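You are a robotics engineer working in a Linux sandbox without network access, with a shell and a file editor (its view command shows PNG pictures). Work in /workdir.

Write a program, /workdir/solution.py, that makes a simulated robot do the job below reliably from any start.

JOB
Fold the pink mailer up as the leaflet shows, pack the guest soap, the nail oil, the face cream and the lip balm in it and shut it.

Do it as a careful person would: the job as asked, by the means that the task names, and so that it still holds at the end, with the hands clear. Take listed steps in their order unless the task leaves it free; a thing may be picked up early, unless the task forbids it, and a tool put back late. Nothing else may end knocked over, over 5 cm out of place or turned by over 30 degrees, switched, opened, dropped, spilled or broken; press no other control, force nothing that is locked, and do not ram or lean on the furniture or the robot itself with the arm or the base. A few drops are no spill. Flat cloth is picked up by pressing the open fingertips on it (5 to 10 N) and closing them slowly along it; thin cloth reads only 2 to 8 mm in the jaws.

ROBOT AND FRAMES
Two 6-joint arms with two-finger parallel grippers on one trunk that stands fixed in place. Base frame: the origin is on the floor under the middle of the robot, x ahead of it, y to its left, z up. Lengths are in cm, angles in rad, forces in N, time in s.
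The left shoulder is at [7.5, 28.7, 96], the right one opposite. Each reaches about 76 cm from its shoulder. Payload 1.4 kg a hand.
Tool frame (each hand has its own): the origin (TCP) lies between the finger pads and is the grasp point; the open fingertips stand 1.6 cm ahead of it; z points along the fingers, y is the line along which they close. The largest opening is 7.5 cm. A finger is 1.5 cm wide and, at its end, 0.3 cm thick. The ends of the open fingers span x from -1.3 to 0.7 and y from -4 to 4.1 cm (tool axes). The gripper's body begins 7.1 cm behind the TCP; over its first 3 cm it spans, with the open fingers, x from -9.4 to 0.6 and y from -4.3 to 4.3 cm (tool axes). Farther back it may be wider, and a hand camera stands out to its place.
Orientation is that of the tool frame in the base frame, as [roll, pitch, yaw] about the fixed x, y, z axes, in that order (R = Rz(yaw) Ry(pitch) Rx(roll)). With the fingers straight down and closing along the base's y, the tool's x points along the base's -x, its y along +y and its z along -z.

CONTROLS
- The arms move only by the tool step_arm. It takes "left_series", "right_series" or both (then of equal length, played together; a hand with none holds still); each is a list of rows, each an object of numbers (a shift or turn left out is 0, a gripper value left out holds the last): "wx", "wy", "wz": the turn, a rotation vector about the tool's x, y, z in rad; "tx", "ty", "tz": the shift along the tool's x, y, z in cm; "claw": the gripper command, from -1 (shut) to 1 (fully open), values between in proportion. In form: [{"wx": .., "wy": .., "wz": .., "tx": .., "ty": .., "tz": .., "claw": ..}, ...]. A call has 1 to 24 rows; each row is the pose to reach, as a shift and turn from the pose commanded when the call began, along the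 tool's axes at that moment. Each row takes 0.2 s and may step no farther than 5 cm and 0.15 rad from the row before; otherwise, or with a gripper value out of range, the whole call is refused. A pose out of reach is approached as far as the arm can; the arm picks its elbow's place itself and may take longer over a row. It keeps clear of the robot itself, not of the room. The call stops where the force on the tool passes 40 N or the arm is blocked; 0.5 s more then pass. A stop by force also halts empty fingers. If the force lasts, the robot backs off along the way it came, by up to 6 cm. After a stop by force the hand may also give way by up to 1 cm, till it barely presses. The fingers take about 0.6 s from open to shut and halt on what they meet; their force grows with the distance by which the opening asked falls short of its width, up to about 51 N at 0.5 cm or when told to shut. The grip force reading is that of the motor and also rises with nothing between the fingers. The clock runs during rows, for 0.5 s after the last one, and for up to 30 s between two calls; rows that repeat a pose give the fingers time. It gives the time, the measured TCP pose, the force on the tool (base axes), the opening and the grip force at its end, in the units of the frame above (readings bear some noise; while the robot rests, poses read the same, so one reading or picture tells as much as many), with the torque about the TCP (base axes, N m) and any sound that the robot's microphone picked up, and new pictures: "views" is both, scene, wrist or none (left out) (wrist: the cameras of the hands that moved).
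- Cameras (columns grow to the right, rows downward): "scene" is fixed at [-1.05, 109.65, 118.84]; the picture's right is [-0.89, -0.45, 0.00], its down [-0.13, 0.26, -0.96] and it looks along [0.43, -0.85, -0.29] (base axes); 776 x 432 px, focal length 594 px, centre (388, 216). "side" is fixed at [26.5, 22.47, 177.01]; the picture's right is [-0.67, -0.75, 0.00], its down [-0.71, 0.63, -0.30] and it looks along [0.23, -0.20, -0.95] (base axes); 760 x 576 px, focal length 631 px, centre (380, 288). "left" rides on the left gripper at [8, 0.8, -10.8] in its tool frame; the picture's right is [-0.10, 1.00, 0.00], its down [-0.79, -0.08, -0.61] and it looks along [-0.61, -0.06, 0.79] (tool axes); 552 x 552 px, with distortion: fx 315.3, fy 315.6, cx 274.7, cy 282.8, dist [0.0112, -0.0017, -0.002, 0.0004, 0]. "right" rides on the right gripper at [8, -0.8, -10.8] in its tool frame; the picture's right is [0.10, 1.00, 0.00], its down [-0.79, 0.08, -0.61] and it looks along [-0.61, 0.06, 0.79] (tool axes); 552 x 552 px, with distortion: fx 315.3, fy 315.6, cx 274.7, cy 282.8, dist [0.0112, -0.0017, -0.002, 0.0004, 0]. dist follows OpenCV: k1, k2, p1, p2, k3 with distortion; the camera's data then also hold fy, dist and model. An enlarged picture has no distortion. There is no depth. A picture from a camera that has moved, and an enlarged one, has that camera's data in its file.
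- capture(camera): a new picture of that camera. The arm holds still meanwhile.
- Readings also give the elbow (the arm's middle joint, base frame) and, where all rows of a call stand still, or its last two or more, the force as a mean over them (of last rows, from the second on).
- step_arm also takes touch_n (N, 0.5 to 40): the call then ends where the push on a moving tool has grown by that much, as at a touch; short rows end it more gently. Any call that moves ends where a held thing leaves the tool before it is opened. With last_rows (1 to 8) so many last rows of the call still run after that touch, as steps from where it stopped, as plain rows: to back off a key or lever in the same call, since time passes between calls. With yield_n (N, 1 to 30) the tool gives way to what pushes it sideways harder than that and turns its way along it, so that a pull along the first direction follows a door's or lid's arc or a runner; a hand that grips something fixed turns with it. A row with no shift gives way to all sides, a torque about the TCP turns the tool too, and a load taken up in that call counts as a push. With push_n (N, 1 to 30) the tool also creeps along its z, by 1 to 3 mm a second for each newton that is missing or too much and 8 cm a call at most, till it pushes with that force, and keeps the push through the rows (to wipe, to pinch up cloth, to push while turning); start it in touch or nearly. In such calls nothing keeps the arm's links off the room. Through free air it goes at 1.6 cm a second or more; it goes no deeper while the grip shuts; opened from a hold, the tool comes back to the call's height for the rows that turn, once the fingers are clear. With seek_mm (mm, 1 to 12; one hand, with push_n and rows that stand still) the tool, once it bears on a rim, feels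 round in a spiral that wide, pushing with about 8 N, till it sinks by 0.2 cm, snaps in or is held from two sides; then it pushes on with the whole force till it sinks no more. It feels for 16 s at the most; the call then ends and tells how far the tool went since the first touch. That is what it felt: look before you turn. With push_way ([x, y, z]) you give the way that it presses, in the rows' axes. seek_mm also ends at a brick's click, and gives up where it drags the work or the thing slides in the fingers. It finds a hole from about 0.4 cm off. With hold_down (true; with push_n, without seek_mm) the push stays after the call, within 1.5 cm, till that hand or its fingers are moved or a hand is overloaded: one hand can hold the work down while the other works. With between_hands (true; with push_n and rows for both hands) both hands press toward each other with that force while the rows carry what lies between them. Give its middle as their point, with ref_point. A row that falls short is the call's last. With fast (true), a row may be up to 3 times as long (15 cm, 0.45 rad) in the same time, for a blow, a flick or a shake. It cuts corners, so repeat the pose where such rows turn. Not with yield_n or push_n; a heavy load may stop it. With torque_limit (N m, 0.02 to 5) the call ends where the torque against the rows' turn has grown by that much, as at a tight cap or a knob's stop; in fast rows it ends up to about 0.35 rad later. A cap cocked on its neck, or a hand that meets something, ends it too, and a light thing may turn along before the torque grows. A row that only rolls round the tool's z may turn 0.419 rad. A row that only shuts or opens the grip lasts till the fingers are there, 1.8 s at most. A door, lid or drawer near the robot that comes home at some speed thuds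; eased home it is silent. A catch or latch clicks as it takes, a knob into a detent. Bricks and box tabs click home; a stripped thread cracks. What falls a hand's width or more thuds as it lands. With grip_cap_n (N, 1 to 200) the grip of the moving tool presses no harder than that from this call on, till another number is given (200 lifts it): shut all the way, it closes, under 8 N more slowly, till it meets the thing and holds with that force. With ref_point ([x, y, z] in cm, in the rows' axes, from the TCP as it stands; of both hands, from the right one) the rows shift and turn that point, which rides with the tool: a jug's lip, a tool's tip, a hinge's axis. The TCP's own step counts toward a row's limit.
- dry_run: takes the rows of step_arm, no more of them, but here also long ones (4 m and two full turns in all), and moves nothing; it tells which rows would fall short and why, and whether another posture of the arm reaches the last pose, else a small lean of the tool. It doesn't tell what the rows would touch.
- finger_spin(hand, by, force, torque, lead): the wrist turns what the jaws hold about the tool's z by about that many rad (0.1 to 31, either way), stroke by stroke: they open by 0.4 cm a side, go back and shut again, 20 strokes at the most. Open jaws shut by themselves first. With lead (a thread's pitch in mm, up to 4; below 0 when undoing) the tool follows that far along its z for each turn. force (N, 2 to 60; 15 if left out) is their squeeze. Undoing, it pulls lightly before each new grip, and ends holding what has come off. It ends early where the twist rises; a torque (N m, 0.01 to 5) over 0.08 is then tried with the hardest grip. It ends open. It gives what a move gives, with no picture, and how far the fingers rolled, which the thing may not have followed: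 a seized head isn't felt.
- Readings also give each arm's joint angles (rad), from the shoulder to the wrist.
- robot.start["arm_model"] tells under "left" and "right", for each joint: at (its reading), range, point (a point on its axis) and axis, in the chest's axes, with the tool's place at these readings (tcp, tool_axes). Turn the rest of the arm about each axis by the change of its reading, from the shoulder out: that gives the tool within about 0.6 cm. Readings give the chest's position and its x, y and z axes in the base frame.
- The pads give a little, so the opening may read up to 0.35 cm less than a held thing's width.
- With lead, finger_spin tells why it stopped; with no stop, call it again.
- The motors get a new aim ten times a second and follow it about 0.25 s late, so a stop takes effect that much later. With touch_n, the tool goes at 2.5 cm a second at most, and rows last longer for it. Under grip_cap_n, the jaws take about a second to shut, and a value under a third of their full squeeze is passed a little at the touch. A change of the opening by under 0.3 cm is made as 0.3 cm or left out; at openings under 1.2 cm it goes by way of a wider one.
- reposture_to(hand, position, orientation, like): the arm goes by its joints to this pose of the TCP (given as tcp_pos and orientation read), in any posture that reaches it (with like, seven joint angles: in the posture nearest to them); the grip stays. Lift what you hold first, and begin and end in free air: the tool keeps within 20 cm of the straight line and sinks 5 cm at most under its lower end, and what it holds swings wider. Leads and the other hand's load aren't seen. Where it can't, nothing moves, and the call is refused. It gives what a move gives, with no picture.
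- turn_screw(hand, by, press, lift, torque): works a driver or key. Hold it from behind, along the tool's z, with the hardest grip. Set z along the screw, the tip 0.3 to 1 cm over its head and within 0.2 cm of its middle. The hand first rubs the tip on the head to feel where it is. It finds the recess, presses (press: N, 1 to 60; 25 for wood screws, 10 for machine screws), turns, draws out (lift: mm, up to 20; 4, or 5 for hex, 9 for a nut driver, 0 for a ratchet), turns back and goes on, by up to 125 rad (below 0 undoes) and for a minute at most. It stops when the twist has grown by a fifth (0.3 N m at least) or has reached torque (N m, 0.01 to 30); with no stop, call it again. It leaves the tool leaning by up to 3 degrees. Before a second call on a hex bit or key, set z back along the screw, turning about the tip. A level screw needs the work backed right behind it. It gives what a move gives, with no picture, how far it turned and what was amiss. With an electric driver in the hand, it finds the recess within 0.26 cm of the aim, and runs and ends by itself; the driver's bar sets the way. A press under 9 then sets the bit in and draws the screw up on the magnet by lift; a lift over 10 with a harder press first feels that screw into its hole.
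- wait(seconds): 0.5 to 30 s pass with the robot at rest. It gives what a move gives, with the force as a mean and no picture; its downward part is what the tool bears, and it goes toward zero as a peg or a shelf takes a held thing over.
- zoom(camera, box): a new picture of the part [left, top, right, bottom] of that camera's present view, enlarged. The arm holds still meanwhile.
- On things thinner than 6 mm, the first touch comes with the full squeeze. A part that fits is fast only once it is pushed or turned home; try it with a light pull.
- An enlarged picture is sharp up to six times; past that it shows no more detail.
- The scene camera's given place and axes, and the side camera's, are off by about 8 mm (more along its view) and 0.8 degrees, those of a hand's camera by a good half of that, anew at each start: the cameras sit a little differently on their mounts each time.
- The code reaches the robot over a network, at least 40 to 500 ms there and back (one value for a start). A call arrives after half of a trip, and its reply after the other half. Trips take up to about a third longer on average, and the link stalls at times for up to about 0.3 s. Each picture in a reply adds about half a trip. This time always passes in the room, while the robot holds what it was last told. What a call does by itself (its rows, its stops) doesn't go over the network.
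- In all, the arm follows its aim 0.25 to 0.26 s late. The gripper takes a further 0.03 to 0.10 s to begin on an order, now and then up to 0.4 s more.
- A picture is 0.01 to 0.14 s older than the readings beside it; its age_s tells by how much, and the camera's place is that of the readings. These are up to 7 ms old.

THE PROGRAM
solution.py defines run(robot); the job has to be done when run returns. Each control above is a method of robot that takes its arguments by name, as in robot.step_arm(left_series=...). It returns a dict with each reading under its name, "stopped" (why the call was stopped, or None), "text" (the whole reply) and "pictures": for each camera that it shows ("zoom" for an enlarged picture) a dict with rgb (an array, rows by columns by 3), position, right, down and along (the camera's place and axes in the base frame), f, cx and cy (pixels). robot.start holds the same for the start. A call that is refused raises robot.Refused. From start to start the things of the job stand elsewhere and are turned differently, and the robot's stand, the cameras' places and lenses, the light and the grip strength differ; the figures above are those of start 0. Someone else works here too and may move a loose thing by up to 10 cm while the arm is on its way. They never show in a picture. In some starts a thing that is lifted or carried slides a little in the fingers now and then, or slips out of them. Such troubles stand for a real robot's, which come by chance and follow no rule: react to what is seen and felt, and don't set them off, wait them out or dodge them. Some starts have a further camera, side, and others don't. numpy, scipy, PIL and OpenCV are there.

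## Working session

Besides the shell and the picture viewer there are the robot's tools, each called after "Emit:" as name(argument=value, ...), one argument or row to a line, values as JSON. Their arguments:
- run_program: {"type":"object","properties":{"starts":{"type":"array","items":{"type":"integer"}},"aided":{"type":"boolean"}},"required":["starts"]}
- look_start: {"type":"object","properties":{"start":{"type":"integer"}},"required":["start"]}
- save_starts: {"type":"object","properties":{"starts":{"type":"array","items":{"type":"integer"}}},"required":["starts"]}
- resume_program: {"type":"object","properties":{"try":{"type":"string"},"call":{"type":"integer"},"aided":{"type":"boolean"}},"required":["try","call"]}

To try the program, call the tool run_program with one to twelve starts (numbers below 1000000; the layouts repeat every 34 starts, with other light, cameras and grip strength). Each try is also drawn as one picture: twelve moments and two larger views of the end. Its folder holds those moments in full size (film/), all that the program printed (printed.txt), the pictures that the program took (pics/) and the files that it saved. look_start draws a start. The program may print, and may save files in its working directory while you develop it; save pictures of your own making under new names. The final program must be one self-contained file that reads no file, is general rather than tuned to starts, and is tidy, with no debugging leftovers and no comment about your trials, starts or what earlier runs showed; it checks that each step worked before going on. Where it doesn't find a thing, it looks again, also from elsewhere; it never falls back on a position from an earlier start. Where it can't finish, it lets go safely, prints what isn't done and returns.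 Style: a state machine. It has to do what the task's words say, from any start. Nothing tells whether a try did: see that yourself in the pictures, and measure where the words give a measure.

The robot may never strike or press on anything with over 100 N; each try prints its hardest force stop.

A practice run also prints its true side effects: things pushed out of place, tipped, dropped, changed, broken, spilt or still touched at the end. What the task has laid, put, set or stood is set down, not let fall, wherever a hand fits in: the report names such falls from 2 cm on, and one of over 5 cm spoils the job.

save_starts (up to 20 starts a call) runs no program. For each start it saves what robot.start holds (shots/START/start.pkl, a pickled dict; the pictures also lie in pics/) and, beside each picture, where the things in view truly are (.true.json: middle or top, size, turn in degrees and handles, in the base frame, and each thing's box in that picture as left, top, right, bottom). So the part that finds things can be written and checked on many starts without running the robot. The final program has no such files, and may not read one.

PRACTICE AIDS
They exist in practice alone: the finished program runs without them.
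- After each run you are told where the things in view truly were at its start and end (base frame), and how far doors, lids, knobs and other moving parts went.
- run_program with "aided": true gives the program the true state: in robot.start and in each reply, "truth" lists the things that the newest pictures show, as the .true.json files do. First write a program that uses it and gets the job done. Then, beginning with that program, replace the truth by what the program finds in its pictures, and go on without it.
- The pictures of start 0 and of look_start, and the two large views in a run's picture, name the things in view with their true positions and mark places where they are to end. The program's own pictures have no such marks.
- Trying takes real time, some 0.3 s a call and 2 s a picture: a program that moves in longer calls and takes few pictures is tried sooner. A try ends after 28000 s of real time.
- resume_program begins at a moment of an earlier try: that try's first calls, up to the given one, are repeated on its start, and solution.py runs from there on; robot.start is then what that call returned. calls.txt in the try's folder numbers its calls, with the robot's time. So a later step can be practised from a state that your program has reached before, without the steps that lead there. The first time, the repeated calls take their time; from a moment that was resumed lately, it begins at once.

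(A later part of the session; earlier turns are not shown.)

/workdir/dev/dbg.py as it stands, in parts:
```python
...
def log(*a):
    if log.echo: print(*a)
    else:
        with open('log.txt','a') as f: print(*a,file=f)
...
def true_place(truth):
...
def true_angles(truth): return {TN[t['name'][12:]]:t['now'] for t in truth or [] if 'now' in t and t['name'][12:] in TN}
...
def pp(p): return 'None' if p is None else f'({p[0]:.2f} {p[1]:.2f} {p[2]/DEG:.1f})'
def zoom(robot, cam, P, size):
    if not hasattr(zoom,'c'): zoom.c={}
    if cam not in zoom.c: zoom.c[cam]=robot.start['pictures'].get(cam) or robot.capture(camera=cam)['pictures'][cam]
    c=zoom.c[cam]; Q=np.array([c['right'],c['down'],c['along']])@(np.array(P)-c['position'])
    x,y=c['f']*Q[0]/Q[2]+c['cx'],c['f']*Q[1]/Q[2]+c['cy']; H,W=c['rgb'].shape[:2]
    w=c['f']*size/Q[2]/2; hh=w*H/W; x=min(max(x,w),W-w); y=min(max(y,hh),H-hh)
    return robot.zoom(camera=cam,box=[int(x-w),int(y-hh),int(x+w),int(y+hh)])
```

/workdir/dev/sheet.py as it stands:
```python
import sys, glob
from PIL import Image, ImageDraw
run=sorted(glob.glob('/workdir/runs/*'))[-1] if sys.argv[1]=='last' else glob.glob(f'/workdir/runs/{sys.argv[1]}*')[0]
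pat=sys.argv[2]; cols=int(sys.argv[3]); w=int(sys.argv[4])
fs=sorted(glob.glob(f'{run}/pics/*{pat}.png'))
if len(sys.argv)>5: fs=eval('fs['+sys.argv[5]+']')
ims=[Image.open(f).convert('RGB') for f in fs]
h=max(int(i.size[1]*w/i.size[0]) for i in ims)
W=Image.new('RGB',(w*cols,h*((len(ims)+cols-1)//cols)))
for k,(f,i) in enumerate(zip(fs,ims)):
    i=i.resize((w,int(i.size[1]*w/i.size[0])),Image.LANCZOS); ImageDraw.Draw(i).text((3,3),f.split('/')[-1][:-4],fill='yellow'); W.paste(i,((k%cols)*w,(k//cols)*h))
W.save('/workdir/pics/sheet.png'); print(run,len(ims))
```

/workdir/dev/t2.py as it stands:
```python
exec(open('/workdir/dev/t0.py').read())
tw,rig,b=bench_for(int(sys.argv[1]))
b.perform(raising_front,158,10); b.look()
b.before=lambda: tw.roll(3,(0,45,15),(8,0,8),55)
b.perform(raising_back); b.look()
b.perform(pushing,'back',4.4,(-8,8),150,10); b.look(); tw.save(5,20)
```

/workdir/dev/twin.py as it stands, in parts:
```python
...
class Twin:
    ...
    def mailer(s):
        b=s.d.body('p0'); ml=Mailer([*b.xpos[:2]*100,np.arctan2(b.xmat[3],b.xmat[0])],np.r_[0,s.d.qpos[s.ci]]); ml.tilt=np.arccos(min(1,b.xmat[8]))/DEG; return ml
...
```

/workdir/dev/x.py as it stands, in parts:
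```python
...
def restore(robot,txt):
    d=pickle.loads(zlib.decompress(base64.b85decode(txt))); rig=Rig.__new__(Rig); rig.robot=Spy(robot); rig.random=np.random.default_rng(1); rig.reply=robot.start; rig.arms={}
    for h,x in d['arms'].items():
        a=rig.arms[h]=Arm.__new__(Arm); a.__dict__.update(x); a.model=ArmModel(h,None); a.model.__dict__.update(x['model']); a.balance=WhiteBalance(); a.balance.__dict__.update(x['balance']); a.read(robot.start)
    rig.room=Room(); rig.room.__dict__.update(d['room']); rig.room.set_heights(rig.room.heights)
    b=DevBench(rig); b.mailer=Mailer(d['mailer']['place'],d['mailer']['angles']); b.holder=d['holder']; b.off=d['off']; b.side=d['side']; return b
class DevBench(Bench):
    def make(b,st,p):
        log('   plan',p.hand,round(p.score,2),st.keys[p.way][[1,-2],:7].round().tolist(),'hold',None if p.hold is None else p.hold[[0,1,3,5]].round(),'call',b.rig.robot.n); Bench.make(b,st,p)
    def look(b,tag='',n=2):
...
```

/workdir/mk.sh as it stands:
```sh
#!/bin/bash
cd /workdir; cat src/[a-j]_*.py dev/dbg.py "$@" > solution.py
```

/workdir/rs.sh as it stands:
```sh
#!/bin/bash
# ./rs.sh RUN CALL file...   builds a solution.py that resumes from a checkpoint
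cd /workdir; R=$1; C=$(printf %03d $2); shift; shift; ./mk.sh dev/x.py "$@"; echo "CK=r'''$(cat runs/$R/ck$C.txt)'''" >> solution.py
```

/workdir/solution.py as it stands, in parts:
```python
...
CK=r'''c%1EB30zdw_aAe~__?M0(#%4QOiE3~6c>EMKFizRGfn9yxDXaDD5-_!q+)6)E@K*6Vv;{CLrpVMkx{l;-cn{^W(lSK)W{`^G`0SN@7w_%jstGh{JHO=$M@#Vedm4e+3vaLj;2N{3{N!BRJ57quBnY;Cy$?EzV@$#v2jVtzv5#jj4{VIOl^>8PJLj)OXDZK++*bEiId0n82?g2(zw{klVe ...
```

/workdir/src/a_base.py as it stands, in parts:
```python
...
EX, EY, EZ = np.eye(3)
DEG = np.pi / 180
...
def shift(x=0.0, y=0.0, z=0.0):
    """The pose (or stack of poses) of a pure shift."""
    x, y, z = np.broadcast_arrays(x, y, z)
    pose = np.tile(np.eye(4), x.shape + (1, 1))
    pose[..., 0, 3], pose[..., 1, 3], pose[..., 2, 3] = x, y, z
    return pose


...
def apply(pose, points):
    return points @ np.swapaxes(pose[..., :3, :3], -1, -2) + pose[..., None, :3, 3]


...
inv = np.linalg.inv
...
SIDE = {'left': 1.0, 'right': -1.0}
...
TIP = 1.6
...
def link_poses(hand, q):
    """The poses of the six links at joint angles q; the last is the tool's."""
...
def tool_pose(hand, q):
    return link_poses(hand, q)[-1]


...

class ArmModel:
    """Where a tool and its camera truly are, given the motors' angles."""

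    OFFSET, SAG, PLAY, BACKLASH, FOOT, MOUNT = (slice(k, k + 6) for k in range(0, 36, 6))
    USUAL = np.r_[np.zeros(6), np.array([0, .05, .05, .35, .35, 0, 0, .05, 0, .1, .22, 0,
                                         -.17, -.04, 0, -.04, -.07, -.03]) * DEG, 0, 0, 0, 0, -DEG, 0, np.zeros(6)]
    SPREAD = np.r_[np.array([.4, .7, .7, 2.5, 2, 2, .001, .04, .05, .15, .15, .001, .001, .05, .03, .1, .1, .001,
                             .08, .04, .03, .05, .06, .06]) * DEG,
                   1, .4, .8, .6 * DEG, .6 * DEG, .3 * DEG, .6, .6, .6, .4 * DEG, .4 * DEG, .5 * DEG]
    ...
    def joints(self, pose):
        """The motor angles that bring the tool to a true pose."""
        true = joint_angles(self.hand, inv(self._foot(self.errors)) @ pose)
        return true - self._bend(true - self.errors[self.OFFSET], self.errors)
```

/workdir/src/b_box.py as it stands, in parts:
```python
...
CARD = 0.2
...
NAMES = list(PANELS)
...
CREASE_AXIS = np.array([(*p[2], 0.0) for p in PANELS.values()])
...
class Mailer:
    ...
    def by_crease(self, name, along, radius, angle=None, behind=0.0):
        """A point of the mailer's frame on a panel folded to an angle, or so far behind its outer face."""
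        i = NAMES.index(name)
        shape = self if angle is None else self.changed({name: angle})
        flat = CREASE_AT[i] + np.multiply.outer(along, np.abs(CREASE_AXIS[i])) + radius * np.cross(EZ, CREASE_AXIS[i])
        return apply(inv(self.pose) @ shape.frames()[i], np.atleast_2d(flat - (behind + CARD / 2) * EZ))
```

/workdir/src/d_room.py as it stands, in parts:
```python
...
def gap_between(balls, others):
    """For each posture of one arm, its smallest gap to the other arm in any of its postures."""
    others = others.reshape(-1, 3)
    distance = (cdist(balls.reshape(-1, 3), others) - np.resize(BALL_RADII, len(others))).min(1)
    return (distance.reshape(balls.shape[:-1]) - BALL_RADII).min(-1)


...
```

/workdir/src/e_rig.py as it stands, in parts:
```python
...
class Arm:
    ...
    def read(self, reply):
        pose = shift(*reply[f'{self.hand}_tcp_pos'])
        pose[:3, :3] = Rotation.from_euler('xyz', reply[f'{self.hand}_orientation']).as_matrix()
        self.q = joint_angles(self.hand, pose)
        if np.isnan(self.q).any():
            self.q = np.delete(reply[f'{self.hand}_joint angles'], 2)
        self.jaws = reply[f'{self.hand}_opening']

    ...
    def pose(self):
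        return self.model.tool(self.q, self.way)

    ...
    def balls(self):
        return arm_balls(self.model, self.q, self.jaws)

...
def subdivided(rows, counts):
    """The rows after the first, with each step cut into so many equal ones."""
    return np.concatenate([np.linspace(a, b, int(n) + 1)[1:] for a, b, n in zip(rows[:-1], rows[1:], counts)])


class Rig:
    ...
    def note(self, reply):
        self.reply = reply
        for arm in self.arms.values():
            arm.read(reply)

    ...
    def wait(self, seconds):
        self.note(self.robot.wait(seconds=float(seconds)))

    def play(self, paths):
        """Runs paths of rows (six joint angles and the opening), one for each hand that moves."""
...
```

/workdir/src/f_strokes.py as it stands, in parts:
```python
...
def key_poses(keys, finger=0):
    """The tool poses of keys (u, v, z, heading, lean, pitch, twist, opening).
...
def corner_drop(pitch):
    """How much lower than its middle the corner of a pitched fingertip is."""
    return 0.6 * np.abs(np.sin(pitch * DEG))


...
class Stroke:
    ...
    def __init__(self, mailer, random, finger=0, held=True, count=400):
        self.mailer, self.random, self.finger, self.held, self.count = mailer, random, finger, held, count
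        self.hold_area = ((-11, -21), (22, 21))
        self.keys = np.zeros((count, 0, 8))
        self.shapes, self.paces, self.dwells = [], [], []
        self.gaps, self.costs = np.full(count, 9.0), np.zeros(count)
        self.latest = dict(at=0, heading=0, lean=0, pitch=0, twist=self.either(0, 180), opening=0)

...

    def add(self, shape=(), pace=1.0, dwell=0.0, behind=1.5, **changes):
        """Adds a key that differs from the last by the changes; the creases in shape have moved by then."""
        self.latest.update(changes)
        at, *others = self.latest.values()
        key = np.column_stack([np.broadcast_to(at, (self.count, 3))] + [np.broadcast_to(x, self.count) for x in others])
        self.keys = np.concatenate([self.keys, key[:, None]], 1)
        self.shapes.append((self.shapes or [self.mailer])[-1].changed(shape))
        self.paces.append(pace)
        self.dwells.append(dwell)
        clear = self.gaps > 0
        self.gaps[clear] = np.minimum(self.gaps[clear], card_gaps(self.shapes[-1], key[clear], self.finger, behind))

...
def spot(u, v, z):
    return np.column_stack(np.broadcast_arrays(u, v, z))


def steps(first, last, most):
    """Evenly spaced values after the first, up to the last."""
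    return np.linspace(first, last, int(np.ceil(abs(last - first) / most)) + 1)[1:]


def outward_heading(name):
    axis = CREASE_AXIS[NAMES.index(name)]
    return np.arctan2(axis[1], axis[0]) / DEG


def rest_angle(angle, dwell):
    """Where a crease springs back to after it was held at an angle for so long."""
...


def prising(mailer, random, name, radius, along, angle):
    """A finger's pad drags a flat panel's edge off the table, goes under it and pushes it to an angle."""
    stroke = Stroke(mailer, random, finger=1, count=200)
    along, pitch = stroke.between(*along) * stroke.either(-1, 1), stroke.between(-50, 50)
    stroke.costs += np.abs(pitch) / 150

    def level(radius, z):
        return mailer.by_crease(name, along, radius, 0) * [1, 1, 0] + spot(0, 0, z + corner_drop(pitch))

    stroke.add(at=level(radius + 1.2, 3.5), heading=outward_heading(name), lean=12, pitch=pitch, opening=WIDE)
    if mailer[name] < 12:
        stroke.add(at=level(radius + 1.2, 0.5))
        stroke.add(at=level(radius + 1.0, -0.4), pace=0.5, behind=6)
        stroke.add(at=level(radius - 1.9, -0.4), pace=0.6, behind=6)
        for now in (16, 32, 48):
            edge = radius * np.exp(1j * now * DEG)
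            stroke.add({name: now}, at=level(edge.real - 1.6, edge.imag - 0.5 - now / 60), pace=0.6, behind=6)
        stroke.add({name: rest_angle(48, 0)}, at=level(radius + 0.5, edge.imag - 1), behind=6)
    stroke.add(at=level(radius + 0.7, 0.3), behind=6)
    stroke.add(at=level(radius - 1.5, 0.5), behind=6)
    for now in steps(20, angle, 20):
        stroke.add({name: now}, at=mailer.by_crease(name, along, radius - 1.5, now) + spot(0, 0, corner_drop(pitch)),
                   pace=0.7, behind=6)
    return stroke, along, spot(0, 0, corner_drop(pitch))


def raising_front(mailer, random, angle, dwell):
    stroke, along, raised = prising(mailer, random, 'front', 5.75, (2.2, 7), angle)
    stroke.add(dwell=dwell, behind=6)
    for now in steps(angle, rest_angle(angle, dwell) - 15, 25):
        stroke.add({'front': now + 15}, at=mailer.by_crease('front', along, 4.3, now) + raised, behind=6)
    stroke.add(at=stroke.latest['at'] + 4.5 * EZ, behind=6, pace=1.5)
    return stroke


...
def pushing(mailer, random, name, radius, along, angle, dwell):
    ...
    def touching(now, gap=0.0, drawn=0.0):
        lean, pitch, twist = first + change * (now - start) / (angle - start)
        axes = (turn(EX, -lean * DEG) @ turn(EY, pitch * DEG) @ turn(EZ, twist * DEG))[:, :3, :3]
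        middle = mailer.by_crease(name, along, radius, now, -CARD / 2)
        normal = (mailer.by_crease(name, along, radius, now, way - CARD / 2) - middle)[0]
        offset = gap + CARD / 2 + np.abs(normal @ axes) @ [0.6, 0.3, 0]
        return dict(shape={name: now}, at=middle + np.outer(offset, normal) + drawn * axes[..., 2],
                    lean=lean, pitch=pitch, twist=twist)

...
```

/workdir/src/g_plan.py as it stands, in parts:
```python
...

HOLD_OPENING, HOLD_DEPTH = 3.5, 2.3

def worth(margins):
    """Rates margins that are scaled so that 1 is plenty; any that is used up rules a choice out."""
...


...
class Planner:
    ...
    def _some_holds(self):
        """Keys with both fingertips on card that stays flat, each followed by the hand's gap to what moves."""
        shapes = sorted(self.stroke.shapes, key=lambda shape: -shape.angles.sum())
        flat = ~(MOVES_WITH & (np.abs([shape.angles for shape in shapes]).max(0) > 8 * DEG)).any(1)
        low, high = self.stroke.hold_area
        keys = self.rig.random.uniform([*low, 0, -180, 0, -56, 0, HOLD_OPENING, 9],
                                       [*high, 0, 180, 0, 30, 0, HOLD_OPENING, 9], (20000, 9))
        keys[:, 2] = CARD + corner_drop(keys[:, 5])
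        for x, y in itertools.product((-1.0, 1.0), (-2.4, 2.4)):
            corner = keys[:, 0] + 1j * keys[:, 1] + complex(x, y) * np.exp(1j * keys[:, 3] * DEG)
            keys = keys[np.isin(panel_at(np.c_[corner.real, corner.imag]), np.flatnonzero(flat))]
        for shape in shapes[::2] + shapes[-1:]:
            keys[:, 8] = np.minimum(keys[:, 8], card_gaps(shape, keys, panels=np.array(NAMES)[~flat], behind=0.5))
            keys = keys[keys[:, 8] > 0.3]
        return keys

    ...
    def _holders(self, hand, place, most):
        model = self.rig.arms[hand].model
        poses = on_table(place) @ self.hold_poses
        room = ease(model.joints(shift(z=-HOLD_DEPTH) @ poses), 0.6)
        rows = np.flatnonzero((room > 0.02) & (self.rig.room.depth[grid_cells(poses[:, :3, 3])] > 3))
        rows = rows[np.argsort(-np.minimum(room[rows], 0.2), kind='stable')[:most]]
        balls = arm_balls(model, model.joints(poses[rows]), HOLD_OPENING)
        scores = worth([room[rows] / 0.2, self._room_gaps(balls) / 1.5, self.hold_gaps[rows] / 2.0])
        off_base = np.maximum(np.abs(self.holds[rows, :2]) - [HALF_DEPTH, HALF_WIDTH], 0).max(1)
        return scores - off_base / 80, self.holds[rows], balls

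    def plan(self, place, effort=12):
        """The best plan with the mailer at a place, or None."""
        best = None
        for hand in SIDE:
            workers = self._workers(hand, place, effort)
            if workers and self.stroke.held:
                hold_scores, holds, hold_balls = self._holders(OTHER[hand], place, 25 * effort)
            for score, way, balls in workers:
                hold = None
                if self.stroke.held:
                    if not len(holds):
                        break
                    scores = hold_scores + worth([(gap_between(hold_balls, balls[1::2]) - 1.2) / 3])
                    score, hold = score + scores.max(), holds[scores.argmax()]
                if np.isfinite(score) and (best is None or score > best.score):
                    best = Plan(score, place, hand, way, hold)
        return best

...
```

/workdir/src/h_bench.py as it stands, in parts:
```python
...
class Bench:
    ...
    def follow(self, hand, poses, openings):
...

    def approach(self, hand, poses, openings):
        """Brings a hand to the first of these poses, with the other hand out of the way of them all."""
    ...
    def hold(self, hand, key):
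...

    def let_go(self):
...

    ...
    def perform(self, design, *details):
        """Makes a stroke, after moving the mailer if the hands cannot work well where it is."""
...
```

Emit:
resume_program(
  try="013_start4",
  call=59,
  aided=true,
)

```text
start 4: the program ran to its end; ended at 193 s after 55 calls; force stops 0; side effects: gift right side is still touched; picture: runs/015_start4/film.png
truly, at the start (base frame, cm): pink mailer middle [42.2, 14.6, 74.1], turned -95.0 degrees; guest soap middle [43.9, -30.7, 75.6], turned 105.0 degrees; pink mailer inside top [42.6, 14.6, 74.3], turned -95.0 degrees; nail oil middle [51.5, -20.0, 75.8], turned 105.0 degrees; face cream middle [41.7, -22.2, 75.9], turned 105.0 degrees; lip balm middle [53.7, -28.4, 75.4], turned 105.0 degrees; pink mailer front wall middle [33.7, 15.3, 74.1], turned to 0.0 degrees (shut 90.0, open 0.0); pink mailer right front ear middle [32.9, 3.8, 74.1], turned to -0.0 degrees (shut 90.0, open 0.0); pink mailer right outer wall middle [41.3, 2.4, 74.1], turned to -0.0 degrees (shut 90.0, open 0.0); pink mailer right wall top middle [41.0, -0.9, 74.1], turned to 0.0 degrees (shut 90.0, open 0.0); pink mailer left front ear middle [34.8, 26.7, 74.1], turned to -0.0 degrees (shut 90.0, open 0.0); pink mailer right inner wall middle [40.7, -4.0, 74.1], turned to 0.0 degrees (shut 90.0, open 0.0); pink mailer back wall middle [50.8, 13.9, 74.1], turned to -0.0 degrees (shut 90.0, open 0.0); pink mailer right back ear middle [49.7, 2.5, 74.1], turned to 0.0 degrees (shut 90.0, open 0.0); pink mailer left outer wall middle [43.2, 26.8, 74.1], turned to -0.0 degrees (shut 90.0, open 0.0); pink mailer left wall top middle [43.5, 30.0, 74.1], turned to 0.0 degrees (shut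 90.0, open 0.0)
truly, at the end (base frame, cm): pink mailer middle [43.3, 15.0, 74.1], turned -99.0 degrees; guest soap middle [43.9, -30.7, 75.6], turned 105.0 degrees; pink mailer inside top [43.7, 15.0, 74.3], turned -99.0 degrees; nail oil middle [51.5, -20.0, 75.8], turned 105.0 degrees; face cream middle [41.7, -22.2, 75.9], turned 105.0 degrees; lip balm middle [53.7, -28.4, 75.4], turned 105.0 degrees; pink mailer right back ear middle [49.7, 2.3, 74.2], turned to 0.0 degrees (shut 90.0, open 0.0); pink mailer right outer wall middle [41.3, 2.9, 74.1], turned to -0.0 degrees (shut 90.0, open 0.0); pink mailer right wall top middle [40.8, -0.3, 74.1], turned to 0.0 degrees (shut 90.0, open 0.0); pink mailer front wall middle [34.9, 16.4, 74.2], turned to -0.0 degrees (shut 90.0, open 0.0); pink mailer left front ear middle [36.8, 27.7, 74.2], turned to -0.0 degrees (shut 90.0, open 0.0); pink mailer right inner wall middle [40.3, -3.4, 74.2], turned to -0.0 degrees (shut 90.0, open 0.0); pink mailer back wall middle [51.7, 13.6, 74.1], turned to -0.0 degrees (shut 90.0, open 0.0); pink mailer left outer wall middle [45.3, 27.1, 74.1], turned to -0.0 degrees (shut 90.0, open 0.0); pink mailer right lid wing middle [58.4, 2.1, 74.2], turned to 0.0 degrees (shut 90.0, open 0.0); pink mailer left wall top middle [45.8, 30.3, 74.1], turned to 0.0 degrees (shut 90.0, open 0.0)
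truly, parts that move: pink mailer front wall turns from 90 (shut) to 0 (open) degrees: 0 at the start, 0 to 0 on the way, -0 at the end; pink mailer right front ear turns from 90 (shut) to 0 (open) degrees: -0 at the start, -0 to -0 on the way, 0 at the end; pink mailer right outer wall turns from 90 (shut) to 0 (open) degrees: -0 at the start, -0 to -0 on the way, -0 at the end; pink mailer right wall top turns from 90 (shut) to 0 (open) degrees: 0 at the start, 0 to 0 on the way, 0 at the end; pink mailer left front ear turns from 90 (shut) to 0 (open) degrees: -0 at the start, -0 to -0 on the way, -0 at the end; pink mailer right inner wall turns from 90 (shut) to 0 (open) degrees: 0 at the start, 0 to 0 on the way, -0 at the end; pink mailer back wall turns from 90 (shut) to 0 (open) degrees: -0 at the start, -0 to -0 on the way, -0 at the end; pink mailer right back ear turns from 90 (shut) to 0 (open) degrees: 0 at the start, 0 to 0 on the way, 0 at the end
```

```bash
cd /workdir && R=$(ls -d runs/* | tail -1); cat $R/log.txt; python dev/sheet.py last zoom 7 200
```

```text
(6.4, -0.3, 12) tip 6.49 [ 6.04 -0.17] F [-1.2, 0.0, 6.7] 0.0
(4, -0.3, 12) tip 6.39 [ 6.15 -0.18] F [-6.1, -1.5, 6.8] 0.0
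(4, 0, 12) tip 4.91 [ 5.99 -0.  ] F [-0.3, 0.7, -0.2] 0.0
(4, 0.3, 12) tip 4.83 [5.97 0.07] F [-0.6, 0.5, -0.7] 0.0
(4, 0.8, 12) tip 4.19 [5.73 0.67] F [-0.8, 0.2, 0.2] 0.0
(6.4, -0.3, 12) tip 6.57 [ 6.1  -0.15] F [-1.0, 0.5, 6.3] 0.0
(4, -0.3, 12) tip 6.46 [ 6.22 -0.18] F [-4.8, -0.8, 6.3] 0.0
(4, 0, 12) tip 5.56 [ 5.99 -0.14] F [-1.5, 0.0, -0.5] 0.0
(4, 0.3, 12) tip 4.8 [5.89 0.12] F [-0.1, -0.5, -1.8] 0.0
(4, 0.8, 12) tip 4.31 [5.72 0.64] F [-1.4, -1.5, -1.3] 0.0
(6.4, -0.3, 20) tip 6.57 [ 6.04 -0.13] F [-2.8, 0.5, 8.4] -0.0
(4, -0.3, 20) tip 6.46 [ 6.16 -0.16] F [-7.6, -2.1, 10.7] -0.0
(4, 0, 20) tip 6.47 [ 6.17 -0.14] F [-4.8, -1.2, 7.4] -0.0
(4, 0.3, 20) tip 4.81 [5.8  0.07] F [-0.1, 0.8, 0.2] -0.0
(4, 0.8, 20) tip 4.28 [5.65 0.62] F [-1.1, 0.8, -2.3] 0.0
(3.9, 1.4, 20) tip 4.05 [5.65 1.26] F [-0.5, -0.3, -1.3] 0.0
(3.6, 2, 20) tip 3.75 [5.67 1.82] F [0.3, 0.2, -1.8] 0.0
(2.8, 3, 20) tip 3.09 [5.78 2.84] F [0.1, 1.1, -0.8] 0.0
(6.3, 3, 20) tip 6.34 [6.1  2.98] F [0.7, -0.7, -1.1] 0.0
----
(4.3, 0.5, 20) tip 4.45 [6.07 0.5 ] F [-1.4, 0.6, 0.6] 0.0
(np.float64(2.1500000000000004), np.float64(3.823909236273086), 20) tip 2.21 [5.92 3.76] F [-0.8, -0.2, 0.0] 0.0
(np.float64(2.632990618166809e-16), np.float64(4.3999999999999995), 20) tip 0.11 [6.05 4.25] F [-2.9, 0.9, -0.3] 0.0
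(np.float64(-2.149999999999999), np.float64(3.8239092362730864), 20) tip -2.28 [5.96 3.76] F [-1.9, -0.1, 0.4] 0.0
(np.float64(-3.7239092362730863), np.float64(2.2499999999999996), 20) tip -3.78 [5.97 2.17] F [-1.8, -0.2, 1.3] 0.0
(np.float64(1.8172585254850075), np.float64(3.9971234842575947), 20) tip 1.86 [6.07 3.9 ] F [2.7, -0.5, -0.8] -0.0
/workdir/runs/015_start4 25
```

```bash
cd /workdir && python dev/sheet.py last zoom 4 350 0:4
```

```text
/workdir/runs/015_start4 4
```

View /workdir/pics/sheet.png

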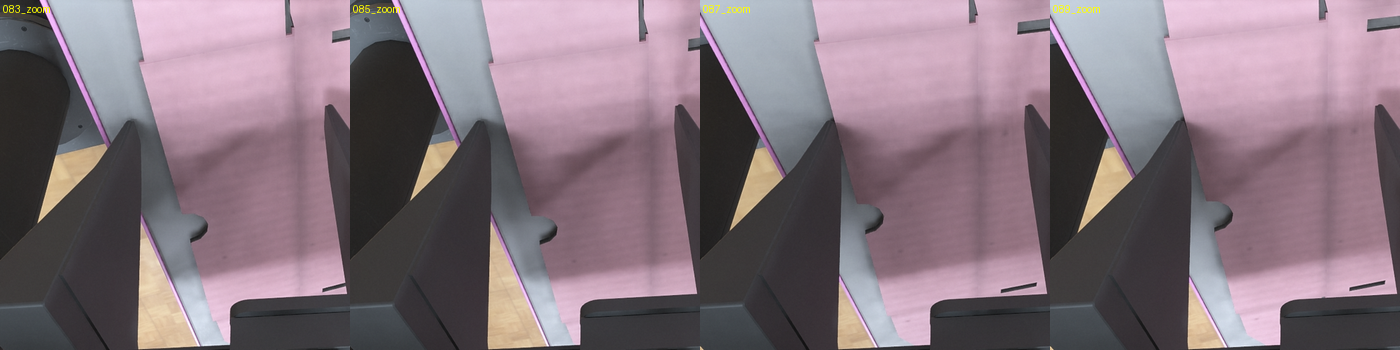

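```bash
cd /workdir
python - <<'EOF'
s=open('/workdir/src/f_strokes.py').read()
s=s.replace("self.shapes, self.paces, self.dwells = [], [], []","self.shapes, self.paces, self.dwells, self.forces = [], [], [], []")
s=s.replace("dwell=0.0, behind=1.5, **changes):","dwell=0.0, behind=1.5, force=(0, 0, 0), **changes):")
s=s.replace("        self.dwells.append(dwell)\n","        self.dwells.append(dwell)\n        self.forces.append(force)\n")
a=s.index("    stroke.add(at=level(radius + 1.2, 3.5)"); b=s.index("def raising_front")
s=s[:a]+'''    inward = np.cross(CREASE_AXIS[NAMES.index(name)], EZ)
    stroke.add(at=level(radius + 0.7, 3.5), heading=outward_heading(name), lean=12, pitch=pitch, opening=5)
    if mailer[name] < 12:
        stroke.add(at=level(radius + 0.65, 0.5))
        stroke.add(at=level(radius + 0.6, -0.3), pace=0.4, behind=6)
        stroke.add(at=level(radius - 2.4, -0.3), pace=0.8, behind=6, force=4 * inward)
        stroke.add(at=level(radius - 2.4, 0.5), pace=0.07, behind=6)
        for now in (16, 32, 48):
            edge = radius * np.exp(1j * now * DEG)
            stroke.add({name: now}, at=level(edge.real - 2.2, edge.imag - 0.4 - now / 60), pace=0.4, behind=6)
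        stroke.add({name: rest_angle(48, 0)}, at=level(radius + 0.5, edge.imag - 1), behind=6)
    stroke.add(at=level(radius + 0.7, 0.4), behind=6)
    stroke.add(at=level(radius - 1.5, 0.6), behind=6)
    for now in steps(20, angle, 20):
        stroke.add({name: now}, at=mailer.by_crease(name, along, radius - 1.5, now) + spot(0, 0, corner_drop(pitch)),
                   pace=0.7, behind=6)
    return stroke, along, spot(0, 0, corner_drop(pitch))


'''+s[b:]
s=s.replace('''                    lean=lean, pitch=pitch, twist=twist)''','''                    lean=lean, pitch=pitch, twist=twist, force=-normal * (0.7 if ' ' in name else 2))''')
open('/workdir/src/f_strokes.py','w').write(s)
s=open('/workdir/src/g_plan.py').read()
s=s.replace("HOLD_OPENING, HOLD_DEPTH = 3.5, 2.3","HOLD_DEPTH = 2.6\nHOLD_TWIST = 8.0  # N cm that a hold bears for each cm between its fingers")
s=s.replace('''[*low, 0, -180, 0, -56, 0, HOLD_OPENING, 9],
                                       [*high, 0, 180, 0, 30, 0, HOLD_OPENING, 9], (20000, 9))''','''[*low, 0, -180, 0, -56, 0, 2, 9], [*high, 0, 180, 0, 30, 0, 7, 9], (20000, 9))''')
s=s.replace('''        for x, y in itertools.product((-1.0, 1.0), (-2.4, 2.4)):
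            corner = keys[:, 0] + 1j * keys[:, 1] + complex(x, y) * np.exp(1j * keys[:, 3] * DEG)''','''        for x, y in itertools.product((-1, 1), (-1j, 1j)):
            corner = keys[:, 0] + 1j * keys[:, 1] + (x + y * (keys[:, 7] / 2 + 0.7)) * np.exp(1j * keys[:, 3] * DEG)''')
s=s.replace("model.joints(poses[rows]), HOLD_OPENING)","model.joints(poses[rows]), self.holds[rows, 7])")
s=s.replace('''                    scores = hold_scores + worth([(gap_between(hold_balls, balls[1::2]) - 1.2) / 3])
''','''                    levers = self.stroke.keys[way, :, :3] - holds[:, None, :3]
                    strain = np.abs(np.cross(levers, self.stroke.forces)[..., 2]).max(1) / (HOLD_TWIST * holds[:, 7])
                    scores = hold_scores + worth([(gap_between(hold_balls, balls) - 1.5) / 3, (1 - strain) / 0.7])
''')
open('/workdir/src/g_plan.py','w').write(s)
s=open('/workdir/src/h_bench.py').read()
s=s.replace("HOLD_OPENING","key[7]")
open('/workdir/src/h_bench.py','w').write(s)
EOF
sed -i 's/p.hold\[\[0,1,3,5\]\]/p.hold[[0,1,3,5,7]]/' dev/x.py dev/t0.py
cat > dev/f3.py <<'EOF'
def main(robot):
    b=restore(robot,CK)
    b.perform(raising_front,155,10); b.look('front')
    if b.mailer['front']<60: return
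    b.perform(raising_back); b.look('back')
    b.perform(pushing,'back',4.4,(-8,8),150,10); b.look('back pushed')
EOF
./rs.sh 013_start4 59 dev/f3.py; head -3 dev/t2.py > /tmp/t.py; python /tmp/t.py 4
```

```text
   plan left -0.12 [[90.0, 12.0, 0.0, 180.0], [90.0, 12.0, 0.0, 180.0]] hold [ 16.  -8.  72. -43.   3.]
  47.1  (43.63 14.90 -4.6) tilt 0 front=82
```

Emit:
resume_program(
  try="013_start4",
  call=59,
  aided=true,
)

```text
start 4: the program ran to its end; ended at 173 s after 19 calls; force stops 0; side effects: gift lid is still touched; picture: runs/016_start4/film.png
truly, at the start (base frame, cm): pink mailer middle [42.2, 14.6, 74.1], turned -95.0 degrees; guest soap middle [43.9, -30.7, 75.6], turned 105.0 degrees; pink mailer inside top [42.6, 14.6, 74.3], turned -95.0 degrees; nail oil middle [51.5, -20.0, 75.8], turned 105.0 degrees; face cream middle [41.7, -22.2, 75.9], turned 105.0 degrees; lip balm middle [53.7, -28.4, 75.4], turned 105.0 degrees; pink mailer front wall middle [33.7, 15.3, 74.1], turned to 0.0 degrees (shut 90.0, open 0.0); pink mailer right front ear middle [32.9, 3.8, 74.1], turned to -0.0 degrees (shut 90.0, open 0.0); pink mailer right outer wall middle [41.3, 2.4, 74.1], turned to -0.0 degrees (shut 90.0, open 0.0); pink mailer right wall top middle [41.0, -0.9, 74.1], turned to 0.0 degrees (shut 90.0, open 0.0); pink mailer left front ear middle [34.8, 26.7, 74.1], turned to -0.0 degrees (shut 90.0, open 0.0); pink mailer right inner wall middle [40.7, -4.0, 74.1], turned to 0.0 degrees (shut 90.0, open 0.0); pink mailer back wall middle [50.8, 13.9, 74.1], turned to -0.0 degrees (shut 90.0, open 0.0); pink mailer right back ear middle [49.7, 2.5, 74.1], turned to 0.0 degrees (shut 90.0, open 0.0); pink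 mailer left outer wall middle [43.2, 26.8, 74.1], turned to -0.0 degrees (shut 90.0, open 0.0); pink mailer left wall top middle [43.5, 30.0, 74.1], turned to 0.0 degrees (shut 90.0, open 0.0)
truly, at the end (base frame, cm): pink mailer middle [43.6, 15.3, 74.2], turned -96.0 degrees; guest soap middle [43.9, -30.7, 75.6], turned 105.0 degrees; pink mailer inside top [44.0, 15.3, 74.3], turned -96.0 degrees; nail oil middle [51.5, -20.0, 75.8], turned 105.0 degrees; face cream middle [41.7, -22.2, 75.9], turned 105.0 degrees; lip balm middle [53.7, -28.4, 75.4], turned 105.0 degrees; pink mailer right lid wing middle [59.5, 3.3, 74.2], turned to 0.0 degrees (shut 90.0, open 0.0); pink mailer lid middle [60.5, 13.6, 74.1], turned to 0.0 degrees (shut 90.0, open 0.0); pink mailer right back ear middle [50.8, 3.0, 74.2], turned to 0.0 degrees (shut 90.0, open 0.0); pink mailer back wall middle [52.1, 14.4, 74.1], turned to -0.0 degrees (shut 90.0, open 0.0); pink mailer tuck flap middle [68.4, 12.7, 74.2], turned to 0.0 degrees (shut 90.0, open 0.0); pink mailer right outer wall middle [42.3, 3.2, 74.1], turned to 0.0 degrees (shut 90.0, open 0.0); pink mailer right wall top middle [42.0, -0.1, 74.2], turned to 0.0 degrees (shut 90.0, open 0.0); pink mailer left lid wing middle [61.7, 23.8, 74.2], turned to 0.0 degrees (shut 90.0, open 0.0); pink mailer right inner wall middle [41.7, -3.2, 74.2], turned to -0.0 degrees (shut 90.0, open 0.0); pink mailer left back ear middle [53.2, 25.9, 74.2], turned to 0.0 degrees (shut 90.0, open 0.0)
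truly, parts that move: pink mailer front wall turns from 90 (shut) to 0 (open) degrees: 0 at the start, 0 to 0 on the way, -0 at the end; pink mailer right front ear turns from 90 (shut) to 0 (open) degrees: -0 at the start, -0 to -0 on the way, 0 at the end; pink mailer right outer wall turns from 90 (shut) to 0 (open) degrees: -0 at the start, -0 to -0 on the way, 0 at the end; pink mailer right wall top turns from 90 (shut) to 0 (open) degrees: 0 at the start, 0 to 0 on the way, 0 at the end; pink mailer left front ear turns from 90 (shut) to 0 (open) degrees: -0 at the start, -0 to -0 on the way, 0 at the end; pink mailer right inner wall turns from 90 (shut) to 0 (open) degrees: 0 at the start, 0 to 0 on the way, -0 at the end; pink mailer back wall turns from 90 (shut) to 0 (open) degrees: -0 at the start, -0 to -0 on the way, -0 at the end; pink mailer right back ear turns from 90 (shut) to 0 (open) degrees: 0 at the start, 0 to 0 on the way, 0 at the end
```

```bash
cd /workdir && R=$(ls -d runs/* | tail -1); grep -v "^  File\|^    [a-z~]" $R/log.txt | cut -c1-200
```

```text
   plan left -0.13 [[-12.0, -3.0, 1.0, 90.0, 12.0, -0.0, 180.0], [-7.0, -3.0, 4.0, 90.0, 12.0, -0.0, 180.0]] hold [ 16.  -7.  67. -40.   7.] call 0
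173s front true (42.59 15.37 -6.3)  missing 6 
     fit (0.07 0.05 0.2) lw=1
CHECKPOINT 19 front
```

```bash
cd /workdir && python - <<'EOF'
s=open('/workdir/src/a_base.py').read()
s=s.replace('''class ArmModel:''','''def jacobian(hand, q, point):
    """How a point of the tool shifts, and how the tool turns, with each joint."""
    links, s = link_poses(hand, q), SIDE[hand]
    axes = np.stack([link[..., :3, :3] @ axis for link, axis in zip(links, (-s * EZ, EY, EY, EY, s * EX, -s * EZ))], -2)
    pivots = np.stack([link[..., :3, 3] for link in links[:5] + links[4:5]], -2)
    return np.cross(axes, point[..., None, :] - pivots), axes


class ArmModel:''')
open('/workdir/src/a_base.py','w').write(s)
EOF
cat > dev/f3.py <<'EOF'
def main(robot):
    b=restore(robot,CK); rig=b.rig; r=rig.robot; D={h:[] for h in SIDE}; note=rig.note
    def n2(rep):
        note(rep)
        for h,a in rig.arms.items():
            Jv,Jw=jacobian(h,a.q,tool_pose(h,a.q)[:3,3]); D[h].append(np.r_[a.told-a.q,-(Jv@rep[h+'_wrist_force']/100+Jw@rep[h+'_torque'])])
    rig.note=n2
    def where(tag): log(tag,pp(true_place(zoom(r,'scene',b.mailer.pose[:3,3],40)['truth'])),'Fr',rig.reply['right_wrist_force'])
    where('start'); b.let_go(); where('let go'); key=np.array([8,-3,CARD+.4,60,0,-40,0,6.]); b.hold('right',key); where('held'); b.let_go(); where('let go')
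    for k in range(6):
        for h,a in rig.arms.items(): rig.play({h:np.tile(np.r_[a.aim+(-1)**k*np.array([.03,-.03,-.03,.05,.05,.05]),a.opening],(3,1))})
    for h in SIDE: d=np.array(D[h]); K=(d[:,:6]*d[:,6:]).sum(0)/(d[:,:6]**2).sum(0); log(h,'K',K,'res',(d[:,6:]-K*d[:,:6]).std(0))
    b.look('',1)
    a=rig.arms['right']; P=b.mailer.pose@key_poses(key); b.follow('right',shift(z=np.r_[2,1,.5,.2,0,-.1])@P,6); q=a.aim; Jv,_=jacobian('right',q,apply(tool_pose('right',q),TIP*EZ[None])[0])
    rig.play({'right':np.c_[q+np.linspace(.2,1,5)[:,None]*(Jv@[0,0,-16])/100/K,[6]*5]}); where('pressed')
    arm=rig.arms['left']
    def go(keys,pace=.5,say=True):
        k=np.array([go.last]+[[-5.68-rad,-3,z,90,lean,0,180,5] for rad,z,lean in keys]); go.last=k[-1]
        k=subdivided(k,np.maximum(np.ceil(np.linalg.norm(np.diff(k[:,:3],axis=0),axis=1)/pace),2)); b.follow('left',b.mailer.pose@key_poses(k,1),5)
        if say:
            t=apply(inv(b.mailer.pose)@arm.pose,np.array([[0,-2.5,TIP]]))[0]; A=true_angles(r.zoom(camera='left',box=[150,200,290,340])['truth']); log(keys[-1],'tip',round(-5.68-t[0],2),t[1:],'F',rig.reply['left_wrist_force'],A.get('front')); return A.get('front',0)
    go.last=np.array([-13,-3,4,90,12,0,180,5]); b.approach('left',b.mailer.pose@key_poses(go.last[None],1),5)
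    for lean,z,o in ((12,-.3,3.3),(4,-.3,2.5)):
        go([(6.5,4,lean)],2,False); go([(6.5,.5,lean),(6.4,z,lean)]); go([(o,z,lean)]); go([(o,0,lean)],.05); go([(o,.3,lean)],.05); a=go([(o,.8,lean)],.1); where('')
        if a>2: break
    pickle.dump(D,open('D.pkl','wb'))
EOF
./rs.sh 013_start4 59 dev/f3.py
```

```text
(no output)
```

Emit:
resume_program(
  try="013_start4",
  call=59,
  aided=true,
)

```text
start 4: the program ran to its end; ended at 162 s after 31 calls; force stops 1, the hardest at 44 N; side effects: gift right roll is still touched; picture: runs/017_start4/film.png
truly, at the start (base frame, cm): pink mailer middle [42.2, 14.6, 74.1], turned -95.0 degrees; guest soap middle [43.9, -30.7, 75.6], turned 105.0 degrees; pink mailer inside top [42.6, 14.6, 74.3], turned -95.0 degrees; nail oil middle [51.5, -20.0, 75.8], turned 105.0 degrees; face cream middle [41.7, -22.2, 75.9], turned 105.0 degrees; lip balm middle [53.7, -28.4, 75.4], turned 105.0 degrees; pink mailer front wall middle [33.7, 15.3, 74.1], turned to 0.0 degrees (shut 90.0, open 0.0); pink mailer right front ear middle [32.9, 3.8, 74.1], turned to -0.0 degrees (shut 90.0, open 0.0); pink mailer right outer wall middle [41.3, 2.4, 74.1], turned to -0.0 degrees (shut 90.0, open 0.0); pink mailer right wall top middle [41.0, -0.9, 74.1], turned to 0.0 degrees (shut 90.0, open 0.0); pink mailer left front ear middle [34.8, 26.7, 74.1], turned to -0.0 degrees (shut 90.0, open 0.0); pink mailer right inner wall middle [40.7, -4.0, 74.1], turned to 0.0 degrees (shut 90.0, open 0.0); pink mailer back wall middle [50.8, 13.9, 74.1], turned to -0.0 degrees (shut 90.0, open 0.0); pink mailer right back ear middle [49.7, 2.5, 74.1], turned to 0.0 degrees (shut 90.0, open 0.0); pink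 mailer left outer wall middle [43.2, 26.8, 74.1], turned to -0.0 degrees (shut 90.0, open 0.0); pink mailer left wall top middle [43.5, 30.0, 74.1], turned to 0.0 degrees (shut 90.0, open 0.0)
truly, at the end (base frame, cm): pink mailer middle [44.0, 16.6, 74.2], turned -95.0 degrees; guest soap middle [43.9, -30.7, 75.6], turned 105.0 degrees; pink mailer inside top [44.4, 16.6, 74.3], turned -95.0 degrees; nail oil middle [51.5, -20.0, 75.8], turned 105.0 degrees; face cream middle [41.7, -22.2, 75.9], turned 105.0 degrees; lip balm middle [53.7, -28.4, 75.4], turned 105.0 degrees; pink mailer back wall middle [52.5, 15.9, 74.2], turned to -0.0 degrees (shut 90.0, open 0.0); pink mailer lid middle [60.8, 15.2, 74.2], turned to 0.0 degrees (shut 90.0, open 0.0); pink mailer right back ear middle [51.4, 4.5, 74.2], turned to 0.0 degrees (shut 90.0, open 0.0); pink mailer right lid wing middle [60.0, 4.9, 74.2], turned to 0.0 degrees (shut 90.0, open 0.0); pink mailer left back ear middle [53.3, 27.3, 74.2], turned to 0.0 degrees (shut 90.0, open 0.0); pink mailer right outer wall middle [42.9, 4.4, 74.2], turned to -0.0 degrees (shut 90.0, open 0.0); pink mailer left lid wing middle [61.8, 25.4, 74.2], turned to 0.0 degrees (shut 90.0, open 0.0); pink mailer left outer wall middle [45.0, 28.8, 74.2], turned to 0.0 degrees (shut 90.0, open 0.0); pink mailer front wall middle [35.5, 17.4, 74.2], turned to 0.0 degrees (shut 90.0, open 0.0); pink mailer tuck flap middle [68.8, 14.5, 74.2], turned to -0.0 degrees (shut 90.0, open 0.0)
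truly, parts that move: pink mailer front wall turns from 90 (shut) to 0 (open) degrees: 0 at the start, 0 to 0 on the way, 0 at the end; pink mailer right front ear turns from 90 (shut) to 0 (open) degrees: -0 at the start, -0 to -0 on the way, 0 at the end; pink mailer right outer wall turns from 90 (shut) to 0 (open) degrees: -0 at the start, -0 to -0 on the way, -0 at the end; pink mailer right wall top turns from 90 (shut) to 0 (open) degrees: 0 at the start, 0 to 0 on the way, 0 at the end; pink mailer left front ear turns from 90 (shut) to 0 (open) degrees: -0 at the start, -0 to -0 on the way, 0 at the end; pink mailer right inner wall turns from 90 (shut) to 0 (open) degrees: 0 at the start, 0 to 0 on the way, -0 at the end; pink mailer back wall turns from 90 (shut) to 0 (open) degrees: -0 at the start, -0 to -0 on the way, -0 at the end; pink mailer right back ear turns from 90 (shut) to 0 (open) degrees: 0 at the start, 0 to 0 on the way, 0 at the end
"solution.py", line 825, in play
    raise Trouble(f'a move was stopped: {self.reply["stopped"]}')
<run_path>.Trouble: a move was stopped: stopped in row 9 (right hand): the force on the tool passed its limit at 44 N (the readings are from after the stop); the commanded pose is now the measured one
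```

```bash
cd /workdir && R=$(ls -d runs/* | tail -1); grep -v "^  File\|^    [a-z~]" $R/log.txt | cut -c1-200; python dev/sheet.py last zoom 6 240 -12:
```

```text
start (42.59 14.82 -5.9) Fr [-1.4, -0.2, 3.6]
let go (42.60 14.79 -6.1) Fr [-0.7, -1.3, -1.1]
held (43.16 15.42 -5.7) Fr [-3.2, -3.7, 3.8]
let go (43.06 15.37 -5.8) Fr [0.8, 0.0, -0.9]
left K [ 15.04  11.57  32.99 -11.04  -3.95   3.48] res [0.1  0.15 0.17 0.11 0.06 0.03]
right K [27.97 23.53 24.64 -5.09 -1.81  2.62] res [0.27 0.32 0.23 0.18 0.08 0.03]
157s  true (42.05 15.42 -5.9)  missing 6 
     fit (-0.04 -0.04 -0.0) 
CHECKPOINT 29 
Traceback (most recent call last):
<run_path>.Trouble: a move was stopped: stopped in row 9 (right hand): the force on the tool passed its limit at 44 N (the readings are from after the stop); the commanded pose is now the measured one

/workdir/runs/017_start4 8
```

```bash
cd /workdir && cat > dev/f3.py <<'EOF'
def main(robot):
    b=restore(robot,CK); rig=b.rig; r=rig.robot; D=[]; b.let_go()
    for h,key,deep in (('right',[8,-3,CARD+.4,60,0,-40,0,6.],5),('right',[0,-17,CARD+.1,60,0,-10,0,0.],3),('left',[0,3,CARD,0,0,0,0,0.],2),('left',[0,3,CARD+.2,0,35,0,0,0.],3)):
        a=rig.arms[h]; P=b.mailer.pose@key_poses(np.array(key)); b.approach(h,shift(z=np.r_[3.,0])@P,key[7]); last=np.array([0,0,3.])
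        for d in ((0,0,.6),(0,0,-deep/3),(0,0,-deep*2/3),(0,0,-deep),(-2,0,-deep),(-2,-2,-deep),(1,1,-deep),(0,0,0),(0,0,3)):
            b.follow(h,shift(*np.linspace(last,d,5)[1:].T)@P,key[7]); last=np.array(d); rig.wait(.6); rep=rig.reply
            D.append((h,d,a.told,a.q,rep[h+'_wrist_force'],rep[h+'_torque'],(a.pose-P)[:3,3]))
    pickle.dump(D,open('D.pkl','wb')); print(rep['text'][-700:])
EOF
./rs.sh 013_start4 59 dev/f3.py
```

```text
(no output)
```

Emit:
resume_program(
  try="013_start4",
  call=59,
  aided=true,
)

```text
start 4: the program ran to its end; ended at 237 s after 78 calls; force stops 0; side effects: none; picture: runs/018_start4/film.png
truly, at the start (base frame, cm): pink mailer middle [42.2, 14.6, 74.1], turned -95.0 degrees; guest soap middle [43.9, -30.7, 75.6], turned 105.0 degrees; pink mailer inside top [42.6, 14.6, 74.3], turned -95.0 degrees; nail oil middle [51.5, -20.0, 75.8], turned 105.0 degrees; face cream middle [41.7, -22.2, 75.9], turned 105.0 degrees; lip balm middle [53.7, -28.4, 75.4], turned 105.0 degrees; pink mailer front wall middle [33.7, 15.3, 74.1], turned to 0.0 degrees (shut 90.0, open 0.0); pink mailer right front ear middle [32.9, 3.8, 74.1], turned to -0.0 degrees (shut 90.0, open 0.0); pink mailer right outer wall middle [41.3, 2.4, 74.1], turned to -0.0 degrees (shut 90.0, open 0.0); pink mailer right wall top middle [41.0, -0.9, 74.1], turned to 0.0 degrees (shut 90.0, open 0.0); pink mailer left front ear middle [34.8, 26.7, 74.1], turned to -0.0 degrees (shut 90.0, open 0.0); pink mailer right inner wall middle [40.7, -4.0, 74.1], turned to 0.0 degrees (shut 90.0, open 0.0); pink mailer back wall middle [50.8, 13.9, 74.1], turned to -0.0 degrees (shut 90.0, open 0.0); pink mailer right back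 ear middle [49.7, 2.5, 74.1], turned to 0.0 degrees (shut 90.0, open 0.0); pink mailer left outer wall middle [43.2, 26.8, 74.1], turned to -0.0 degrees (shut 90.0, open 0.0); pink mailer left wall top middle [43.5, 30.0, 74.1], turned to 0.0 degrees (shut 90.0, open 0.0)
truly, at the end (base frame, cm): pink mailer middle [42.8, 14.6, 74.2], turned -96.0 degrees; guest soap middle [43.9, -30.7, 75.6], turned 105.0 degrees; pink mailer inside top [43.2, 14.6, 74.3], turned -96.0 degrees; nail oil middle [51.5, -20.0, 75.8], turned 105.0 degrees; face cream middle [41.7, -22.2, 75.9], turned 105.0 degrees; lip balm middle [53.7, -28.4, 75.4], turned 105.0 degrees; pink mailer right inner wall middle [40.8, -3.9, 74.2], turned to 0.0 degrees (shut 90.0, open 0.0); pink mailer right wall top middle [41.1, -0.8, 74.2], turned to -0.0 degrees (shut 90.0, open 0.0); pink mailer right outer wall middle [41.5, 2.4, 74.2], turned to 0.0 degrees (shut 90.0, open 0.0); pink mailer left outer wall middle [44.1, 26.8, 74.2], turned to 0.0 degrees (shut 90.0, open 0.0); pink mailer front wall middle [34.3, 15.5, 74.2], turned to 0.0 degrees (shut 90.0, open 0.0); pink mailer back wall middle [51.3, 13.7, 74.2], turned to -0.0 degrees (shut 90.0, open 0.0); pink mailer right front ear middle [33.2, 4.1, 74.2], turned to 0.0 degrees (shut 90.0, open 0.0); pink mailer right back ear middle [49.9, 2.3, 74.2], turned to 0.0 degrees (shut 90.0, open 0.0); pink mailer left front ear middle [35.7, 26.9, 74.2], turned to 0.0 degrees (shut 90.0, open 0.0); pink mailer left back ear middle [52.4, 25.1, 74.2], turned to 0.0 degrees (shut 90.0, open 0.0)
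truly, parts that move: pink mailer front wall turns from 90 (shut) to 0 (open) degrees: 0 at the start, 0 to 0 on the way, 0 at the end; pink mailer right front ear turns from 90 (shut) to 0 (open) degrees: -0 at the start, -0 to -0 on the way, 0 at the end; pink mailer right outer wall turns from 90 (shut) to 0 (open) degrees: -0 at the start, -0 to 0.1 on the way, 0 at the end; pink mailer right wall top turns from 90 (shut) to 0 (open) degrees: 0 at the start, 0 to 0 on the way, -0 at the end; pink mailer left front ear turns from 90 (shut) to 0 (open) degrees: -0 at the start, -0 to -0 on the way, 0 at the end; pink mailer right inner wall turns from 90 (shut) to 0 (open) degrees: 0 at the start, 0 to 0 on the way, 0 at the end; pink mailer back wall turns from 90 (shut) to 0 (open) degrees: -0 at the start, -0 to -0 on the way, -0 at the end; pink mailer right back ear turns from 90 (shut) to 0 (open) degrees: 0 at the start, 0 to 0 on the way, 0 at the end
0.059, 3.004]
left_wrist_force: [0.5, 0.3, -0.9]
left_mean force: [0.12, 0.05, -0.78]
left_torque: [-0.02, -0.02, -0.01]
left_opening: 0.0
left_finger_force: 37.9
left_joint angles: [0.065, 0.798, 0.0, 1.628, 0.712, 0.942, -0.093]
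left_elbow: [26.79, 28.7, 114.49]
right_tcp_pos: [40.61, -2.08, 79.06]
right_orientation: [-3.131, 0.185, -2.216]
right_wrist_force: [-0.5, 0.0, -1.1]
right_mean force: [-0.02, 0.08, -1.23]
right_torque: [0.0, -0.04, 0.0]
right_opening: 0.0
right_finger_force: 42.3
right_joint angles: [0.689, 0.822, 0.0, 1.417, 0.719, 1.538, -0.232]
right_elbow: [22.49, -16.39, 114.0]
chest position: [-0.01, 0.0, 96.0]
chest axes: [[1.0, 0.0, 0.0], [0.0, 1.0, 0.0], [0.0, 0.0, 1.0]]
```

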